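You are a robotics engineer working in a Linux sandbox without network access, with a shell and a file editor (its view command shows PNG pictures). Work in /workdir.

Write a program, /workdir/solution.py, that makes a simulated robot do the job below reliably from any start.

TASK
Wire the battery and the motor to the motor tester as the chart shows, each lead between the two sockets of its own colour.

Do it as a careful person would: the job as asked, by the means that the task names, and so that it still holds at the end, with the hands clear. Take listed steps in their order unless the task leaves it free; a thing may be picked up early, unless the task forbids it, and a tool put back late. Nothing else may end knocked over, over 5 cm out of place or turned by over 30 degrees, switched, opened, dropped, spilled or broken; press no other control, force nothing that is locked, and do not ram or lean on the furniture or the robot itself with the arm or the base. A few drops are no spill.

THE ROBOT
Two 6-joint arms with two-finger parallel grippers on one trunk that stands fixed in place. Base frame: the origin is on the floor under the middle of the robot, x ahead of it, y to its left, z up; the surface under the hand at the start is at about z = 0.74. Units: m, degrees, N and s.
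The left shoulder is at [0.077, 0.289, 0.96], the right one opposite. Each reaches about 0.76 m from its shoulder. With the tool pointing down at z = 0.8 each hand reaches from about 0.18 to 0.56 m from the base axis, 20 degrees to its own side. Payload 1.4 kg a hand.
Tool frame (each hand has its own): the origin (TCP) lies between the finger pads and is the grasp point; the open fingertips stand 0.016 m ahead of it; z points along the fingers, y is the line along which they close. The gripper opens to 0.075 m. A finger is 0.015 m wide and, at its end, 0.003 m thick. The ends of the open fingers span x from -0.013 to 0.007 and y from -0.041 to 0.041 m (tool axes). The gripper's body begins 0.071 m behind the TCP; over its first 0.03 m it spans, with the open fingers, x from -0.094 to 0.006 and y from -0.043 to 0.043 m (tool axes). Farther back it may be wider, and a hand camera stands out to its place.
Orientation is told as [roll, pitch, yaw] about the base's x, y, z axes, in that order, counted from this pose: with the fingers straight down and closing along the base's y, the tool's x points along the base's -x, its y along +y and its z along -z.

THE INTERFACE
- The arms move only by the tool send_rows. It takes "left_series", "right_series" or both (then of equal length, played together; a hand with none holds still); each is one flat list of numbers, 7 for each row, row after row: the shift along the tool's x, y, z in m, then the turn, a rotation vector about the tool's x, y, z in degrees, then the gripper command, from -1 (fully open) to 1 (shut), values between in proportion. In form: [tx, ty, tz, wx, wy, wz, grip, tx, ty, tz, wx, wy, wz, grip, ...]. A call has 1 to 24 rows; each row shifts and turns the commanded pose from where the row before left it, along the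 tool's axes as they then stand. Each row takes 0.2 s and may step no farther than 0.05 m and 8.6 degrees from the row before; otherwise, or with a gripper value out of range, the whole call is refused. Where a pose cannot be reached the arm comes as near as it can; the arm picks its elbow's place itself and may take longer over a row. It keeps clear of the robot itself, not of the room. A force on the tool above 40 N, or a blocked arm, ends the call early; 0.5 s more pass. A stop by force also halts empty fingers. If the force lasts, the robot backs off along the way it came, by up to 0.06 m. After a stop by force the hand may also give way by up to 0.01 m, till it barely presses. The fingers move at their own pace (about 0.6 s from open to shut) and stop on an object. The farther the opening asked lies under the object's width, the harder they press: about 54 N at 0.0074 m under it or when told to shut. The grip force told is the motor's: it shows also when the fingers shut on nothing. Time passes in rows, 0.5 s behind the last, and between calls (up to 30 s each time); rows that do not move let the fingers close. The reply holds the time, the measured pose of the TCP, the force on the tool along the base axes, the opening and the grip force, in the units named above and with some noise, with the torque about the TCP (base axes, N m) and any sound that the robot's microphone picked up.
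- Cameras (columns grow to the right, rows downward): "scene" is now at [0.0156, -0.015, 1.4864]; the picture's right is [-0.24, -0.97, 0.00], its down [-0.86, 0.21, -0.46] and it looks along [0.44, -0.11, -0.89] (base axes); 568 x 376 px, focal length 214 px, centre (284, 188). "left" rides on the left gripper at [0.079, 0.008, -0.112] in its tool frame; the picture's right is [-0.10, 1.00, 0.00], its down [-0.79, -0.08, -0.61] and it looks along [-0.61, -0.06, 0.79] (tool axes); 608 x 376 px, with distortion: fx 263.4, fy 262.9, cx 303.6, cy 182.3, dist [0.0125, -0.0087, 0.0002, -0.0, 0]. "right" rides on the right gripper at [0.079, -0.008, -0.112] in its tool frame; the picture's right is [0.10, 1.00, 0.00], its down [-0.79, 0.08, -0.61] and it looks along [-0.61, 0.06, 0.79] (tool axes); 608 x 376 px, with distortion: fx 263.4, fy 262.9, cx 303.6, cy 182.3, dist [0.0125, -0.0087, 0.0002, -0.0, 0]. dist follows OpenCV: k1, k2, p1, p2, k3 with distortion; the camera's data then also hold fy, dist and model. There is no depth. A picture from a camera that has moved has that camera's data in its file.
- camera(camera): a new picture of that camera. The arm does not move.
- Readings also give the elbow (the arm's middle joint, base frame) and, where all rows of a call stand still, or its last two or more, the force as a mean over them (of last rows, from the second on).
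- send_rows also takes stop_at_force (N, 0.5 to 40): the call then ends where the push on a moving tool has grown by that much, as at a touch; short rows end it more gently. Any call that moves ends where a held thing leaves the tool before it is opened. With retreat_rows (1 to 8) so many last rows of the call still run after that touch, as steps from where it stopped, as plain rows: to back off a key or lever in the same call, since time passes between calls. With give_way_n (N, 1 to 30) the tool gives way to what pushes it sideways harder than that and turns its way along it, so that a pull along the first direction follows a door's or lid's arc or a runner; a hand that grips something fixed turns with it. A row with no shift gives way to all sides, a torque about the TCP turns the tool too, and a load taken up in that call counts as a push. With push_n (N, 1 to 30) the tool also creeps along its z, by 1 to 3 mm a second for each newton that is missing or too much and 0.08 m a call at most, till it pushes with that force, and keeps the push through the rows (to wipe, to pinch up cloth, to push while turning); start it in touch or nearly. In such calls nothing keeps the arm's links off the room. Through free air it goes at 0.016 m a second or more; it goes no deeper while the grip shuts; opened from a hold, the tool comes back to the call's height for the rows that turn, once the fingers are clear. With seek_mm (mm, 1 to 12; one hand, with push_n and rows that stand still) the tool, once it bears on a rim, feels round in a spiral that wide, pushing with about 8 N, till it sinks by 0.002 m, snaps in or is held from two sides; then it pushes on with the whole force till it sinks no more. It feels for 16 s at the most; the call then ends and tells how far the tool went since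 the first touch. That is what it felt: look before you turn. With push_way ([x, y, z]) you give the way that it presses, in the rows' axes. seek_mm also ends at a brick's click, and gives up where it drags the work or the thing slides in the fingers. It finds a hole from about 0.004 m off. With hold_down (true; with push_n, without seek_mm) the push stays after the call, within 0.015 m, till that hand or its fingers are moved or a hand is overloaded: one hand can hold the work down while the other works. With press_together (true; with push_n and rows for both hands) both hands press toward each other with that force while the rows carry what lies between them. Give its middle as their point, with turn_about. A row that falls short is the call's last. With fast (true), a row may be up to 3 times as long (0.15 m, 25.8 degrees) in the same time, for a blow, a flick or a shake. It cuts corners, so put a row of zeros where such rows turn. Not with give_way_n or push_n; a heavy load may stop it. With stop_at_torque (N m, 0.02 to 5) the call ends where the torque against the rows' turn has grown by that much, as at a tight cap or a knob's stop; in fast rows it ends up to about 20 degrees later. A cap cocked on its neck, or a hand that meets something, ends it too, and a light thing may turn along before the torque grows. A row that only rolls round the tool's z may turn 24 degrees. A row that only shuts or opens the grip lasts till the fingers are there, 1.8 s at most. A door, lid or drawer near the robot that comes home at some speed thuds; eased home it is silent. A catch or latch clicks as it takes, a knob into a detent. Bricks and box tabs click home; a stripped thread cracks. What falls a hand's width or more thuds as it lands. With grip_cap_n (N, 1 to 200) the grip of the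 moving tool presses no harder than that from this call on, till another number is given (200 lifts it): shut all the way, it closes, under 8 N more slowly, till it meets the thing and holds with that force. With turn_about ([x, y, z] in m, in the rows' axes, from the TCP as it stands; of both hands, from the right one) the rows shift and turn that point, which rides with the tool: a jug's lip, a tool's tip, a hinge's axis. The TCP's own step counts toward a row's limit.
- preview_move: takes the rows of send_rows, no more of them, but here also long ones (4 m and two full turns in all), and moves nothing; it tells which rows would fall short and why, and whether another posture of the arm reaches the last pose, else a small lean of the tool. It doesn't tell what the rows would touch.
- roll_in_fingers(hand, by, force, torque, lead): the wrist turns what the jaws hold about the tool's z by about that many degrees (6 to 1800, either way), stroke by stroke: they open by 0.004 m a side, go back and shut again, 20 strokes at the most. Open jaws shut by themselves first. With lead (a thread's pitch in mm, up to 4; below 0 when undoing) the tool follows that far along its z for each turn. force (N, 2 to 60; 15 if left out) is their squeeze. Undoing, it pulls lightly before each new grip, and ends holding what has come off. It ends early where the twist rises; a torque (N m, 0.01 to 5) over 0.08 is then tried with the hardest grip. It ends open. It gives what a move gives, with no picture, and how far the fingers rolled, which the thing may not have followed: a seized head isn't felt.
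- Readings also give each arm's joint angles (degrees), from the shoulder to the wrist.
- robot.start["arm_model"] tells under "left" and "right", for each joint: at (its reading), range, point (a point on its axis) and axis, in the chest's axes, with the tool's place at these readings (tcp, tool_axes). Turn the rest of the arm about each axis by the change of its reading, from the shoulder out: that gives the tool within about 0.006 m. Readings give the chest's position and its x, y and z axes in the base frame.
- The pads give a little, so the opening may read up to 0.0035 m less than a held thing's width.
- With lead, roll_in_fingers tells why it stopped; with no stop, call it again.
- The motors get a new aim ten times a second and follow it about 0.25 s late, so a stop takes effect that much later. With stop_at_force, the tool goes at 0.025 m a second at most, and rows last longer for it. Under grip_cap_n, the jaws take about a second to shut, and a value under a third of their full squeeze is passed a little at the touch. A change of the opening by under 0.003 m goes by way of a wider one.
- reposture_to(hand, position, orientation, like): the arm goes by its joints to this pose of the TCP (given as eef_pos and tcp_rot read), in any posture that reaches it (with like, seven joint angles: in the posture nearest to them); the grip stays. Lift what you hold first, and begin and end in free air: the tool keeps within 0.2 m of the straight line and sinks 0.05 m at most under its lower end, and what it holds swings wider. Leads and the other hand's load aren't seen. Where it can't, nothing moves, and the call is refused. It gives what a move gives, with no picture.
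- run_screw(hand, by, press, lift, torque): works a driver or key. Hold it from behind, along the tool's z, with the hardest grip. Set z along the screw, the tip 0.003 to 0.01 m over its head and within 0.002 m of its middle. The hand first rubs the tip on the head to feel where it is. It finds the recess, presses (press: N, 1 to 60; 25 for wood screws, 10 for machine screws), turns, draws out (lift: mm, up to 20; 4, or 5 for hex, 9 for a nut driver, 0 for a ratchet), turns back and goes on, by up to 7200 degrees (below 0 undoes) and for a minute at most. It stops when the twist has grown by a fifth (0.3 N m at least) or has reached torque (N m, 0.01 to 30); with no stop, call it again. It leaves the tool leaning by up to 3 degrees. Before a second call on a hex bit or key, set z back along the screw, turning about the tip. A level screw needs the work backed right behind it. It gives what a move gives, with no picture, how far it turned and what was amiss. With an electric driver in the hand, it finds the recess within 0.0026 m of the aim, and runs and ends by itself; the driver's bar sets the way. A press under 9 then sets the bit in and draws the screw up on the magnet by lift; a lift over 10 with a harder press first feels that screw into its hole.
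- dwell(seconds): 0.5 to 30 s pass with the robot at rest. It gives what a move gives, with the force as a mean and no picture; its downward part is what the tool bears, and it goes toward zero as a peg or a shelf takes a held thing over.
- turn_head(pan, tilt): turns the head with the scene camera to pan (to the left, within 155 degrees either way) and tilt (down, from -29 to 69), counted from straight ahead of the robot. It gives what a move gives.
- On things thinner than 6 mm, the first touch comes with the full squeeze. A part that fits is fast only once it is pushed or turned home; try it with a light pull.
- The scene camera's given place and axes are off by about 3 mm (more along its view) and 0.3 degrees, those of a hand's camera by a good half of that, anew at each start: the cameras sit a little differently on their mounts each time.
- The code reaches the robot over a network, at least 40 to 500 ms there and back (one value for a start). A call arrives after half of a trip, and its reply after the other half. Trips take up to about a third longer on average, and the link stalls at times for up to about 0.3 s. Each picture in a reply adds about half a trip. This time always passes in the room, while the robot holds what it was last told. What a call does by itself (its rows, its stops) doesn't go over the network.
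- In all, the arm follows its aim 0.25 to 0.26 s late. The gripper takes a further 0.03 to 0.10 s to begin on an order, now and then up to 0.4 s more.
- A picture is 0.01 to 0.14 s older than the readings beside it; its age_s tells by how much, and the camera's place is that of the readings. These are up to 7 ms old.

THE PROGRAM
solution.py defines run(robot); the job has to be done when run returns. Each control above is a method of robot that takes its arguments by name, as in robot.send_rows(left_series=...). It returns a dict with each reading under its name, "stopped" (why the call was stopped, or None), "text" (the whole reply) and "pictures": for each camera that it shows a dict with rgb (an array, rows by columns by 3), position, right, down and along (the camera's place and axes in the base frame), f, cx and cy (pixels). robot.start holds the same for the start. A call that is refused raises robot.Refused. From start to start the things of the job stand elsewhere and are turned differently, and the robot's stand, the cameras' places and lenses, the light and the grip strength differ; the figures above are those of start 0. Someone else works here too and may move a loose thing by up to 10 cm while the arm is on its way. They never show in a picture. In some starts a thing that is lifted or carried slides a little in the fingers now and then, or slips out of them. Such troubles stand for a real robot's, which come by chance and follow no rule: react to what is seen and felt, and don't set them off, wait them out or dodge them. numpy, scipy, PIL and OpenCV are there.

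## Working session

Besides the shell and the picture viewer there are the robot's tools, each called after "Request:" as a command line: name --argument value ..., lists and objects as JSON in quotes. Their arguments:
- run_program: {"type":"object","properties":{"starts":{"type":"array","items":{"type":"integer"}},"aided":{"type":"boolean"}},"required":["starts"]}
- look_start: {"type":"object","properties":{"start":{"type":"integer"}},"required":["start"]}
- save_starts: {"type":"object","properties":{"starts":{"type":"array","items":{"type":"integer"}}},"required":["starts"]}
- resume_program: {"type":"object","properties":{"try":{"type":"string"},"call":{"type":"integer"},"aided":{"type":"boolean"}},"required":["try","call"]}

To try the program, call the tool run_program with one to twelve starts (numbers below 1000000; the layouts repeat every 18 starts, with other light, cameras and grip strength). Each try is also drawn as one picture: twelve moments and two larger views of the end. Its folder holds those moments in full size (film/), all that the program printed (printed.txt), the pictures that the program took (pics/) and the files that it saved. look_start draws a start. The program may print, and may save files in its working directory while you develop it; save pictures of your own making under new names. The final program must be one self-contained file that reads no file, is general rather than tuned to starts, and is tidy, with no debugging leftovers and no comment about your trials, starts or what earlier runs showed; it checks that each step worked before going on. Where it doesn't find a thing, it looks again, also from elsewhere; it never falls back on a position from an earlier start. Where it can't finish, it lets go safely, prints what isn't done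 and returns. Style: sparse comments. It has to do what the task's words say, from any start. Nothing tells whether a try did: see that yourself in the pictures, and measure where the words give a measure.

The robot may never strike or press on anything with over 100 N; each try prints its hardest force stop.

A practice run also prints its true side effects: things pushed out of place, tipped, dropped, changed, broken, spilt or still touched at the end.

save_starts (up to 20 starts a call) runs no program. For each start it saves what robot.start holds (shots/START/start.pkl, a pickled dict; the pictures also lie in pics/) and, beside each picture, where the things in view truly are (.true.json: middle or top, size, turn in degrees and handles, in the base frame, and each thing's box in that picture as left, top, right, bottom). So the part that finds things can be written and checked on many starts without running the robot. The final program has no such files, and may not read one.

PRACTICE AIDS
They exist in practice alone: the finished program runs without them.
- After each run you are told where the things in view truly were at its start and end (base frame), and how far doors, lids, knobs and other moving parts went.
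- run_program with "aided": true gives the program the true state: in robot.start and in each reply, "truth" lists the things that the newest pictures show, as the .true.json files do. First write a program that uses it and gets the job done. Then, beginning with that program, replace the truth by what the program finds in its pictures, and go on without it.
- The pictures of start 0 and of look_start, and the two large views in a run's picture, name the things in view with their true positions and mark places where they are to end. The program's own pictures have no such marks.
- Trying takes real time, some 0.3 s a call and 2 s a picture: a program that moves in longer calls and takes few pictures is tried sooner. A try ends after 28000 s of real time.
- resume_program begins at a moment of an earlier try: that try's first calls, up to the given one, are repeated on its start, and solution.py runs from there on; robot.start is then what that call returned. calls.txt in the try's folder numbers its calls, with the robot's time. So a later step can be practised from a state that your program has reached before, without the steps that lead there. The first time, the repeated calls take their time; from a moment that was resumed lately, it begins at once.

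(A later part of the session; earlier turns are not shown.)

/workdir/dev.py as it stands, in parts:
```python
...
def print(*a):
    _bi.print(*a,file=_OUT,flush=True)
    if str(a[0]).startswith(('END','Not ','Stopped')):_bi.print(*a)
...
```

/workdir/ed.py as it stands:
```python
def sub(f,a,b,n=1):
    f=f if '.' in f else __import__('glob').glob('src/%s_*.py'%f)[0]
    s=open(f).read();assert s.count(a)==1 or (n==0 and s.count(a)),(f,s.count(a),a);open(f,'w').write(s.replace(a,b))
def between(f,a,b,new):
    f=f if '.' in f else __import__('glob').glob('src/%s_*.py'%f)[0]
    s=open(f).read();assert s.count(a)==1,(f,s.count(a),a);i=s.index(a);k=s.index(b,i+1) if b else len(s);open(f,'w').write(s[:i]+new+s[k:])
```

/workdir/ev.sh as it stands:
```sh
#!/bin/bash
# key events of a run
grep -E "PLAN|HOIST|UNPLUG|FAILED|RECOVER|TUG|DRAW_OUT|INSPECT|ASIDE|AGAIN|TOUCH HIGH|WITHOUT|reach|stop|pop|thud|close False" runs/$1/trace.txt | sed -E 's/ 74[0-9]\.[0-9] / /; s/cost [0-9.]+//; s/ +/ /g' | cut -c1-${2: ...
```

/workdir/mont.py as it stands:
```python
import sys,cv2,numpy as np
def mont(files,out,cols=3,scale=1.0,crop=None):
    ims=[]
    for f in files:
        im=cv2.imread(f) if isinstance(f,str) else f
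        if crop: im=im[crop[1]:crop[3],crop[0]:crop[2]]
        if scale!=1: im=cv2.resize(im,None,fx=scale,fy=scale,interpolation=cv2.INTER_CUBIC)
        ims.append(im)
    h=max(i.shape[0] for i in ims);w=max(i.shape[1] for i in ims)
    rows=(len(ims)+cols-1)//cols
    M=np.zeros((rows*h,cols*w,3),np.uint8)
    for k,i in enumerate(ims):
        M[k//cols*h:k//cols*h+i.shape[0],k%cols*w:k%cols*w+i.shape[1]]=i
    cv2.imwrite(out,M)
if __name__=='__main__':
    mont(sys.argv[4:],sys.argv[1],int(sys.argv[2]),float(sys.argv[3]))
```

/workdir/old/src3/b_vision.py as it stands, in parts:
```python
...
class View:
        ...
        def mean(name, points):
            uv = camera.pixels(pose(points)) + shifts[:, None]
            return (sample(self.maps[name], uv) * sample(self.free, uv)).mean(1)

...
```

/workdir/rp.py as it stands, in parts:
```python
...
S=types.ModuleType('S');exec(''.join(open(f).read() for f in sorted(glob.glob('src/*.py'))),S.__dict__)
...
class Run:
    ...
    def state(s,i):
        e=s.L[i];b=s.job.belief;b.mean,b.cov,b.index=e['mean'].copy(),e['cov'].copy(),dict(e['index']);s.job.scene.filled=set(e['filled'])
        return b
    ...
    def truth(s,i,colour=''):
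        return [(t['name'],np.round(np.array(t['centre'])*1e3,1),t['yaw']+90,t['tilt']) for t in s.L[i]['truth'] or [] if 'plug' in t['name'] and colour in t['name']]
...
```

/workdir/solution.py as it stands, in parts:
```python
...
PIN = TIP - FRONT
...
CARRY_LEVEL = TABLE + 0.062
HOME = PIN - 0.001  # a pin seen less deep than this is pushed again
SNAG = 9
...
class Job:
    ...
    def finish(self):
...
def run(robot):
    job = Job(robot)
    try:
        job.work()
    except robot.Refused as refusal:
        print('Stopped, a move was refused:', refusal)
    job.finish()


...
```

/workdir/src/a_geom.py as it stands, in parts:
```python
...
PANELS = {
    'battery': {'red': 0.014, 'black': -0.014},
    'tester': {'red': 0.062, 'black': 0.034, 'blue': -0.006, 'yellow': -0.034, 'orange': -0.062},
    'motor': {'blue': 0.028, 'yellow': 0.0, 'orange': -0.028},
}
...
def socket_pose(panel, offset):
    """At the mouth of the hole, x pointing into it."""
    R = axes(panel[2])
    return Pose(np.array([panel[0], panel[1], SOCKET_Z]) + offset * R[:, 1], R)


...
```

```bash
cd /workdir && for s in 1059 1032 1000; do echo == $s; ./ev.sh 022_start$s 120; done
```

```text
== 1059
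#20 p8 t=35 PLAN left black (357 217 y31 p0.5) lean 20 tester bla[340 259 746 y31 t90] bla[363 219 746 y31 t90]
 #48 p14 AGAIN ('tester', 'black') 8.7 1
#62 p16 t=118 PLAN left black (336 249 y81 p0.4) lean 20 battery bla[347 250 746 y81 t90] bla[481 94 770 y0 t89]
#91 p22 t=174 PLAN left yellow (329 -40 y-16 p0.4) lean 20 tester yel[339 -40 746 y-17 t90] yel[324 -86 746 y-17 t90]
 #99 p24 TOUCH HIGH 3.3
#124 p29 t=236 PLAN right yellow (323 -90 y-69 p0.2) lean 20 motor yel[481 26 770 y0 t91] yel[332 -91 746 y-70 t90]
#154 p35 t=296 PLAN left orange (413 172 y49 p0.6) lean 20 tester ora[418 189 746 y30 t88] ora[426 171 746 y48 t90]
#183 p41 t=356 RECOVER orange ora[478 39 748 y-67 t73] ora[481 -2 770 y-1 t89]
#185 p42 t=360 RECOVER orange ora[478 39 748 y-67 t73] ora[481 -2 770 y-1 t89]
#187 p43 t=365 INSPECT 2
#194 p46 DRAW_OUT ('tester', 'orange') ora[478 39 748 y-67 t73] ora[481 -2 770 y-1 t89]
 #204 right ['heard: pop'] [1.0, 1.5, 0.3]
#205 p48 UNPLUG ('tester', 'orange') True
#205 p48 HOIST ('tester', 'orange')
 #207 right ['right hand out of reach, approached as far as the arm can: row 12 (row 12: joint 4 at its end (1 is at the
#228 p52 t=453 PLAN left orange (353 219 y-180 p0.0) lean 20 back None RELAY (387 -129 746.0 y70 p0.0) ora[365 215 748 y
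#250 p56 t=509 PLAN right orange (401 -121 y58 p0.1) lean 20 motor ora[399 -117 763 y-52 t83] ora[481 -2 770 y1 t90]
 #254 p57 PICK FAILED h 48.4 ora[399 -117 763 y-52 t83] ora[481 -2 770 y1 t90]
#254 p57 t=520 PLAN right orange (395 -97 y49 p-0.2) lean 20 motor ora[399 -117 763 y-52 t83] ora[481 -2 770 y1 t90]
 #260 p59 PICK FAILED h 18.6 ora[399 -116 764 y-29 t79] ora[481 -2 770 y1 t90]
#260 p59 t=530 PLAN right orange (399 -102 y52 p20.9) lean 20 motor ora[399 -116 764 y-29 t79] ora[481 -2 770 y1 t90]
 #264 p60 PICK FAILED h 46.4 ora[394 -88 762 y19 t37] ora[481 -2 770 y1 t90]
#264 p60 t=535 PLAN left red (419 75 y13 p0.2) lean 20 tester red[433 72 746 y13 t90] red[443 25 746 y15 t90]
#297 p67 t=591 PLAN left red (432 32 y-31 p0.3) lean 20 battery red[481 122 770 y1 t90] red[445 28 746 y-31 t90]
 #305 p69 TOUCH HIGH 7.0
 #311 p70 close False h 1.8 w 14.1
 #314 p70 PICK FAILED h 15.5 red[481 122 770 y0 t90] red[448 32 746 y-30 t90]
#317 p71 t=630 PLAN right orange (340 -53 y21 p0.4) lean 20 motor ora[352 -55 746 y20 t90] ora[481 -2 770 y1 t90]
#348 p77 t=690 PLAN left red (433 36 y-29 p0.1) lean 20 battery red[481 122 770 y0 t90] red[448 32 746 y-30 t90]
 #357 p79 TOUCH HIGH 6.6
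#386 p85 t=762 PLAN left blue (316 12 y-3 p0.2) lean 8 None RELAY (382 279 746.0 y0 p0.0) blu[332 58 746 y-5 t90] blu[32
 #394 p87 TOUCH HIGH 3.1
#412 p90 t=814 PLAN left blue (380 275 y-1 p0.4) lean 20 tester blu[338 198 746 y-78 t90] blu[394 270 746 y0 t88]
#442 p97 t=872 PLAN left blue (393 190 y57 p0.0) lean 20 motor blu[407 186 746 y56 t90] blu[481 54 770 y-1 t90]
 #456 p100 BRING FAILED w 10.7
 #456 p100 ASIDE blue
 #459 p100 BRING FAILED w 10.7
#467 p101 t=922 PLAN right blue (405 149 y41 p0.3) lean 20 motor blu[420 147 746 y41 t90] blu[481 54 770 y0 t90]
 #483 p104 BRING FAILED w 10.9
 #483 p104 ASIDE blue
#494 p105 t=970 PLAN right blue (421 138 y31 p-0.1) lean 20 motor blu[435 135 746 y30 t90] blu[481 54 770 y0 t90]
 #502 p107 TOUCH HIGH 8.9
 #502 p107 PICK FAILED h 8.9 blu[437 133 746 y30 t90] blu[481 54 770 y0 t90]
#502 p107 t=983 PLAN left blue (419 138 y31 p9.9) lean 20 motor blu[437 133 746 y30 t90] blu[481 54 770 y0 t90]
 #519 p110 BRING FAILED w 10.6
 #519 p110 ASIDE blue
#529 p111 t=1031 RECOVER blue blu[427 132 746 y34 t90] blu[481 54 770 y0 t90]
#531 p112 t=1034 INSPECT 2
#540 p116 DRAW_OUT ('tester', 'blue') blu[427 132 746 y34 t90] blu[481 54 770 y0 t90]
 #550 right ['heard: pop'] [-0.5, -0.4, 0.1]
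#551 p118 UNPLUG ('tester', 'blue') True
#551 p118 HOIST ('tester', 'blue')
#573 p122 t=1124 RECOVER blue blu[469 61 746 y-28 t90] blu[481 54 770 y0 t90]
#575 p123 t=1126 INSPECT 2
 #589 p128 AGAIN ('tester', 'blue') 11.8 0
#603 p129 DRAW_OUT ('tester', 'blue') blu[469 61 746 y-28 t90] blu[481 54 770 y1 t90]
 #614 right ['heard: pop'] [1.4, 1.4, 0.0]
#615 p131 UNPLUG ('tester', 'blue') True
#615 p131 HOIST ('tester', 'blue')
#637 p135 t=1252 RECOVER blue blu[371 -13 746 y244 t90] blu[481 54 770 y0 t90]
#640 p136 t=1258 RECOVER blue blu[371 -13 746 y244 t90] blu[481 54 770 y0 t90]
#642 p137 t=1262 PLAN left blue (360 -9 y-108 p0.2) lean 20 motor blu[371 -13 746 y244 t90] blu[481 54 770 y0 t90]
#670 p143 t=1317 INSPECT 10
 #688 p150 AGAIN ('motor', 'orange') 12.5 0
 #708 p152 AGAIN ('battery', 'black') 12.6 0
== 1032
#21 p8 t=38 PLAN left blue (479 28 y23 p0.4) lean 20 tester blu[485 29 746 y24 t90] blu[491 -18 746 y27 t90]
#51 p15 t=92 PLAN right blue (486 -19 y-16 p0.1) lean 20 motor blu[531 54 770 y0 t91] blu[494 -19 746 y-16 t90]
#83 p22 t=150 PLAN left orange (488 136 y29 p0.4) lean 20 tester ora[473 177 746 y28 t90] ora[496 135 746 y28 t90]
#122 p32 t=217 PLAN right orange (457 156 y53 p0.2) lean 26 motor ora[465 152 746 y52 t90] ora[531 -2 770 y0 t91]
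#154 p39 t=285 PLAN left black (433 262 y-35 p-0.1) lean 20 battery bla[471 297 746 y-36 t90] bla[443 258 746 y-36 t90]
 #181 p44 AGAIN ('battery', 'black') 10.6 1
#195 p46 t=366 PLAN left black (474 308 y33 p0.3) lean 20 tester bla[485 305 746 y33 t90] bla[531 220 770 y1 t90]
#226 p53 t=425 PLAN left red (391 49 y-9 p0.4) lean 20 tester red[409 57 746 y-28 t90] red[399 46 746 y-11 t90]
#257 p59 t=482 PLAN left red (443 68 y-71 p0.3) lean 20 battery red[451 64 746 y-73 t90] red[531 122 770 y1 t91]
 #289 p67 AGAIN ('battery', 'red') 12.9 1
#305 p69 t=570 RECOVER yellow yel[483 -111 746 y211 t87] yel[480 -135 748 y172 t95]
#308 p70 t=576 RECOVER yellow yel[483 -111 746 y211 t87] yel[480 -135 748 y172 t95]
#310 p71 t=580 PLAN right yellow (478 -107 y33 p0.1) lean 20 motor yel[483 -111 746 y211 t87] yel[480 -135 748 y172 t95]
 #313 p72 PICK FAILED h 46.8 yel[483 -111 746 y211 t87] yel[480 -135 748 y172 t95]
#313 p72 t=586 RECOVER yellow yel[483 -111 746 y211 t87] yel[480 -135 748 y172 t95]
#317 p73 TUG yellow yel[483 -111 746 y211 t87] yel[480 -135 748 y172 t95]
#317 p73 t=594 PLAN right yellow (478 -130 y-5 p-0.8) lean 20 motor yel[483 -111 746 y211 t87] yel[480 -135 748 y172 t95
 #321 p74 PICK FAILED h 45.5 yel[483 -111 746 y211 t87] yel[480 -135 748 y172 t95]
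#321 p74 t=602 RECOVER yellow yel[483 -111 746 y211 t87] yel[480 -135 748 y172 t95]
#325 p75 t=610 PLAN right yellow (478 -133 y-9 p-0.2) lean 20 motor yel[483 -111 746 y211 t87] yel[480 -135 748 y172 t95
 #329 p76 PICK FAILED h 46.0 yel[483 -111 746 y211 t87] yel[480 -135 748 y172 t95]
#329 p76 t=617 RECOVER yellow yel[483 -111 746 y211 t87] yel[480 -135 748 y172 t95]
#332 p77 t=622 PLAN right yellow (478 -106 y31 p0.3) lean 20 motor yel[483 -111 746 y211 t87] yel[480 -135 748 y172 t95]
 #335 p78 PICK FAILED h 46.5 yel[483 -111 746 y211 t87] yel[480 -135 748 y172 t95]
#335 p78 t=626 RECOVER yellow yel[483 -111 746 y211 t87] yel[480 -135 748 y172 t95]
#338 p79 TUG yellow yel[483 -111 746 y211 t87] yel[480 -135 748 y172 t95]
 #344 p80 TOUCH HIGH 3.5
#352 p81 t=659 PLAN right yellow (395 -100 y44 p0.3) lean 26 tester yel[400 -103 747 y222 t87] yel[403 -127 748 y184 t96
 #379 p87 AGAIN ('tester', 'yellow') 6.5 1
#393 p89 t=738 PLAN left yellow (412 -60 y-89 p0.2) lean 20 None RELAY (443 -103 746.0 y0 p0.0) yel[531 26 770 y180 t89]
#416 p93 t=779 PLAN right yellow (433 -72 y-43 p21.6) lean 20 motor yel[531 26 770 y180 t90] yel[442 -81 746 y127 t90]
 #425 p95 TOUCH HIGH 5.7
 #427 p96 PICK FAILED h 16.5 yel[531 26 770 y180 t90] yel[443 -79 746 y125 t90]
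#427 p96 t=800 PLAN right yellow (435 -76 y-50 p12.2) lean 20 motor yel[531 26 770 y180 t90] yel[443 -79 746 y125 t90]
 #431 p97 PICK FAILED h 49.1 yel[531 26 770 y180 t90] yel[443 -79 746 y125 t90]
#431 p97 t=804 RECOVER yellow yel[531 26 770 y180 t90] yel[443 -79 746 y125 t90]
#434 p98 t=811 INSPECT 2
#444 p102 DRAW_OUT ('tester', 'yellow') yel[531 26 770 y180 t90] yel[443 -79 746 y125 t90]
 #455 left ['heard: pop'] [0.3, 0.4, 0.0]
#456 p104 UNPLUG ('tester', 'yellow') True
#456 p104 HOIST ('tester', 'yellow')
#476 p107 t=910 RECOVER yellow yel[531 26 770 y180 t91] yel[381 -49 746 y94 t90]
#478 p108 t=914 INSPECT 2
#485 p111 DRAW_OUT ('tester', 'yellow') yel[531 26 770 y180 t91] yel[381 -49 746 y94 t90]
 #496 left ['heard: pop'] [-2.5, 1.6, 0.2]
#497 p113 UNPLUG ('tester', 'yellow') True
#497 p113 HOIST ('tester', 'yellow')
#517 p116 t=1007 PLAN right yellow (296 102 y117 p-0.1) lean 20 motor yel[531 26 770 y180 t91] yel[302 101 746 y31 t90]
#545 p121 t=1068 INSPECT 10
 #562 p127 AGAIN ('motor', 'yellow') 13.5 0
== 1000
#18 p7 t=29 PLAN right blue (356 -123 y-13 p0.3) lean 20 tester blu[358 -129 746 y-13 t90] blu[347 -176 746 y-13 t90]
#47 p13 t=84 PLAN right blue (358 -191 y-47 p0.1) lean 20 motor blu[431 -96 770 y0 t91] blu[363 -193 746 y-46 t90]
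#76 p19 t=141 PLAN right yellow (382 -245 y-34 p0.2) lean 20 tester yel[388 -246 746 y-34 t90] yel[361 -286 746 y-34 t90
 #84 p21 TOUCH HIGH 7.6
 #84 p21 PICK FAILED h 7.6 yel[388 -246 746 y-34 t90] yel[361 -286 746 y-34 t90]
#87 p22 t=162 PLAN right orange (387 -3 y10 p0.2) lean 20 tester ora[381 42 746 y12 t90] ora[391 -5 746 y11 t90]
#116 p28 t=221 PLAN right orange (332 17 y60 p0.4) lean 20 motor ora[336 17 747 y61 t84] ora[431 -152 770 y0 t90]
#146 p34 t=287 PLAN right black (360 95 y-0 p0.5) lean 20 battery bla[362 143 746 y0 t90] bla[362 94 746 y0 t90]
#176 p40 t=343 PLAN right black (374 154 y38 p0.2) lean 20 tester bla[375 157 746 y39 t90] bla[431 70 770 y1 t91]
 #184 p42 TOUCH HIGH -4.0
 #189 p43 TOUCH HIGH -3.5
#217 p48 t=421 PLAN left red (325 -41 y-4 p0.3) lean 20 battery red[332 -39 746 y-3 t90] red[328 -85 746 y-4 t90]
 #226 p50 TOUCH HIGH 4.0
#253 p55 t=491 PLAN left red (319 -50 y-74 p0.4) lean 20 tester red[431 100 770 y1 t91] red[325 -48 746 y-72 t90]
 #261 p57 TOUCH HIGH 3.3
#291 p64 t=558 RECOVER yellow yel[388 -246 746 y-34 t90] yel[361 -286 746 y-34 t90]
#294 p65 t=564 PLAN right yellow (351 -290 y-35 p0.2) lean 20 motor yel[388 -246 746 y-34 t90] yel[361 -286 746 y-34 t90
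#323 p71 t=618 RECOVER yellow yel[417 -235 746 y-6 t90] yel[431 -265 770 y0 t90]
#325 p72 t=620 INSPECT 2
#333 p76 DRAW_OUT ('motor', 'yellow') yel[417 -235 746 y-6 t90] yel[431 -265 770 y0 t90]
 #343 right ['heard: pop'] [1.9, -0.7, 0.9]
#344 p78 UNPLUG ('motor', 'yellow') True
#344 p78 HOIST ('motor', 'yellow')
#366 p82 t=708 PLAN right yellow (373 -318 y-78 p0.1) lean 20 tester yel[384 -314 746 y-76 t90] yel[431 -265 770 y0 t89]
 #374 p84 TOUCH HIGH 7.9
 #374 p84 PICK FAILED h 7.9 yel[385 -314 746 y-73 t90] yel[431 -265 770 y0 t90]
#377 p85 t=729 PLAN right yellow (375 -319 y-75 p0.2) lean 20 tester yel[387 -313 746 y-74 t90] yel[431 -265 770 y0 t90]
 #385 p87 TOUCH HIGH 16.4
 #385 p87 PICK FAILED h 16.4 yel[386 -314 746 y-71 t90] yel[431 -265 770 y0 t90]
#385 p87 t=745 RECOVER yellow yel[386 -314 746 y-71 t90] yel[431 -265 770 y0 t90]
#389 p88 t=754 INSPECT 2
#396 p91 DRAW_OUT ('motor', 'yellow') yel[388 -313 746 y-73 t90] yel[431 -265 770 y0 t90]
 #405 right ['heard: pop'] [0.0, 0.4, 0.0]
#406 p93 UNPLUG ('motor', 'yellow') True
#406 p93 HOIST ('motor', 'yellow')
#426 p96 t=841 PLAN right yellow (313 -335 y-105 p-0.1) lean 20 tester yel[325 -331 746 y257 t90] yel[431 -265 770 y0 t9
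#459 p104 t=905 INSPECT 10
 #478 p111 AGAIN ('motor', 'orange') 13.1 0
```

```bash
cd /workdir && grep -n "" runs/022_start42/trace.txt | sed -n '/#367 p86 t=614/,/#399 p94 t=666/p' | cut -c1-220; cat t27.py
```

```text
205:#367 p86 t=614 PLAN right yellow (389 -104 746.0 y46 p0.1) lean 26  tester  cost 0.5 yel[394 -105 747 y223 t87] yel[398 -129 748 y182 t95]
206:    #370 p87 scan right yel(394 -126 y5 q0.88 c0.07 v0.00) yel(388 -103 y44 q0.84 c0.03 v0.00)
207:    #370 p87 follow True (388 -103 746.2 y44 p3.6)
208:    #372 p88 follow True (389 -103 746.3 y44 p4.0)
209:    #375 p88 soft w 11.7
210:    #376 p88 close True h 0.2 w 10.7
211:    #377 p89 watch far q0.60 (3 0 -15.3 y-0 p31.2) w 10.7 world (390 -102 744.6 y44 p5.2) yel[394 -105 747 y223 t87] yel[398 -129 748 y182 t95]
212:    #382 p90 watch far q0.94 (3 0 -14.8 y0 p28.8) w 10.7 world (479 32 767.7 y2 p-2.2) yel[484 27 769 y180 t92] yel[422 -65 746 y105 t90]
213:    #384 p91 watch near q0.72 (3 0 -14.5 y0 p29.2) w 10.7 world (503 33 772.4 y1 p-0.1) yel[509 28 773 y179 t91] yel[419 -65 746 y97 t90]
214:    #386 p92 watch near q0.75 (3 0 -14.2 y0 p29.3) w 10.7 world (503 30 768.6 y2 p0.2) yel[509 25 769 y180 t90] yel[418 -65 746 y97 t90]
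215:    #388 p93 watch near q0.67 (3 0 -13.9 y1 p29.4) w 10.7 world (505 31 770.7 y2 p0.1) yel[511 26 771 y180 t91] yel[418 -65 746 y96 t90]
216:    #390 p93 push 4 from [-2.9  0.3  0.2] depth 8.0 [ 9.6 -0.4  0.5] [-3.1, -1.0, -2.1]
217:      #391 right ['heard: snap'] [-5.9, 2.7, -4.0]
218:    #391 p93 push 13 from [ 9.6 -0.4  0.5] depth 14.2 [19.4 -1.9  2.4] [-5.9, 2.7, -4.0]
219:    #392 p93 push 16 from [19.4 -1.9  2.4] depth 14.4 [20.8 -2.1  2.8] [-15.4, -1.4, 0.0]
220:    #393 p93 push 0 from [20.8 -2.1  2.8] depth 14.2 [14.2  0.9 -0.5] [-3.7, -3.1, -1.0]
221:    #393 p93 IN ('tester', 'yellow') yel[529 26 770 y180 t91] yel[416 -64 746 y90 t90]
222:    #399 p94 scan right yel(410 -61 y-89 q0.87 c0.01 v0.00)
223:#399 p94 t=666 PLAN left yellow (410 -61 745.9 y-89 p0.1) lean 20  None RELAY (444 -104 746.0 y0 p0.0) cost 1.7 yel[529 26 770 y180 t90] yel[416 -64 746 y90 t90]
import re,glob,numpy as np,collections
out=[]
for f in sorted(glob.glob('runs/01[4-6]_start*/trace.txt')):
    T=open(f).read()
    k=T.rfind('INSPECT 10')
    if k<0: continue
    d=collections.defaultdict(list)
    for m in re.finditer(r'depth (\w+) (\w+) ([\d.]+)',T[k:]):
        d[m[1],m[2]].append(float(m[3]))
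    for s,v in d.items():
        w=[x for x in v if x] or [0]
        out.append((np.mean(w),f[5:17],s,v))
out.sort()
for o in out[:22]:print('%.1f'%o[0],*o[1:])
print(len(out),np.percentile([o[0] for o in out],[5,25,50,75,95]))
```

```bash
cd /workdir && cat > t37.py <<'E'
from rp import *
import re,collections
out=[]
for f in sorted(glob.glob('runs/01[678]_start*/trace.txt')+glob.glob('runs/022_start*/trace.txt')):
    T=open(f).read();k=T.rfind('INSPECT 10')
    if k<0: continue
    R=Run(f[5:-10]);d=collections.defaultdict(list);pi={}
    for m in re.finditer(r'p(\d+) depth (\w+) (\w+) ([\d.]+)',T[k:]):
        d[m[2],m[3]].append(float(m[4]));pi[m[2],m[3]]=int(m[1])
    for s,v in d.items():
        b=R.state(pi[s]);so=S.socket_pose(b[s[0]],S.PANELS[s[0]][s[1]]).p
        t=min(R.truth(pi[s],s[1]),key=lambda t:abs(t[1][1]-so[1]*1e3))
        home=min((431,481,531),key=lambda h:abs(h-t[1][0]))
        w=[x for x in v if x] or [0]
        out.append((t[1][0]-home,np.mean(w),f[5:-10],s,v))
A=np.array([o[:2] for o in out])
for e in np.unique(A[:,0]): 
    a=A[A[:,0]==e,1];print(e,len(a),np.round(np.percentile(a,[0,5,25,50,75,95,100]),1),[(a<h).sum() for h in (13.5,13.7,13.8,14.0)])
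for o in out:
    if o[0]<-1: print(o)
E
python3 t37.py
```

```text
-3.0 2 [12.4 12.5 12.6 12.8 13.  13.2 13.2] [np.int64(2), np.int64(2), np.int64(2), np.int64(2)]
-2.0 6 [12.6 12.6 12.9 13.1 13.4 13.6 13.6] [np.int64(5), np.int64(6), np.int64(6), np.int64(6)]
-1.0 92 [13.1 13.1 13.6 13.9 14.2 14.7 15.4] [np.int64(19), np.int64(27), np.int64(32), np.int64(52)]
0.0 350 [12.5 13.7 14.2 14.4 14.6 14.9 17.1] [np.int64(5), np.int64(14), np.int64(20), np.int64(46)]
(np.float64(-2.0), np.float64(12.85), '016_start13', ('motor', 'blue'), [12.2, 13.5])
(np.float64(-2.0), np.float64(13.399999999999999), '017_start18', ('battery', 'black'), [13.7, 13.1])
(np.float64(-2.0), np.float64(13.0), '017_start24', ('motor', 'orange'), [12.8, 13.2])
(np.float64(-3.0), np.float64(13.2), '017_start28', ('tester', 'yellow'), [14.5, 11.9])
(np.float64(-2.0), np.float64(13.25), '018_start26', ('motor', 'orange'), [13.1, 13.4])
(np.float64(-3.0), np.float64(12.45), '018_start49', ('motor', 'yellow'), [12.4, 12.5])
(np.float64(-2.0), np.float64(12.566666666666668), '022_start1059', ('battery', 'black'), [12.9, 12.3, 12.5])
(np.float64(-2.0), np.float64(13.600000000000001), '022_start42', ('tester', 'yellow'), [13.9, 13.3])
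```

```bash
cd /workdir && python3 - <<'E'
from ed import *
sub('e','HOME = PIN - 0.001  #','HOME = PIN - 0.0007  #')
sub('e','''        print('Stopped, a move was refused:', refusal)
    job.finish()''','''        print('Stopped, a move was refused:', refusal)
    finally:
        job.finish()''')
E
cat src/*.py > solution.py && python3 - <<'E'
import ast,re,collections
src=open('/workdir/solution.py').read();T=ast.parse(src)
words=collections.Counter(re.findall(r'[A-Za-z_]\w*',src))
names=set()
for n in ast.walk(T):
    if isinstance(n,(ast.FunctionDef,ast.ClassDef)):names.add(n.name)
    if isinstance(n,ast.Name) and isinstance(n.ctx,ast.Store):names.add(n.id)
    if isinstance(n,ast.Attribute) and isinstance(n.ctx,ast.Store):names.add(n.attr)
    if isinstance(n,ast.alias):names.add(n.asname or n.name)
print('once:',[n for n in names if words[n]<2])
for f in ast.walk(T):
    if isinstance(f,ast.FunctionDef):
        st={n.id for n in ast.walk(f) if isinstance(n,ast.Name) and isinstance(n.ctx,ast.Store)}|{a.arg for a in f.args.args}
        ld={n.id for n in ast.walk(f) if isinstance(n,ast.Name) and isinstance(n.ctx,ast.Load)}
        u=st-ld-{'_','self'}
        if u:print(f.name,u)
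print(len(src.splitlines()),max(map(len,src.splitlines())))
E
grep -n "truth\|open(\|pickle\|print(" solution.py; grep -n "#" solution.py; mkdir -p old/src7 && cp src/*.py old/src7/
```

```text
once: ['__matmul__', 'run', '__call__', '__getitem__', '__contains__']
1759 120
1747:                print(f'Not done: the {colour} lead is not plugged into the {device}.')
1749:            print(f'Not sure: {self.unlatched()} of the plugs in the sockets did not snap in.')
1757:        print('Stopped, a move was refused:', refusal)
14:# Sockets on each front panel, in m to the left of its middle.
23:# Boxes round the devices: from and to behind the panel, half width, height.
30:# A plug along its own x axis, and its radii.
36:# Convex pieces of a finger in tool axes, y counted from its pad.
44:HAND = 1e-3 * np.array(  # points on the fingers' edges, the body and the camera
50:FINGERTIP = np.array([[0.0055, 0.0, 0.016], [-0.0058, 0.0, 0.016]])  # its rear and front corner
179:        self.limits[2, 0] += rad(18)  # the elbow stays bent
683:STIFFNESS = np.array([200, 300, 300, 14, 14, 14])  # of the joints, N m per radian
1033:HOME = PIN - 0.0007  # a pin seen less deep than this is pushed again
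1035:PAD_GIVE = rad(0.15)  # a held plug tips by so much for each newton of push
1200:    # Looking round
1302:    # Picking up
1421:    # Carrying
1469:    # Plugging in
1610:    # Freeing covered plugs
1719:    # The whole job
```

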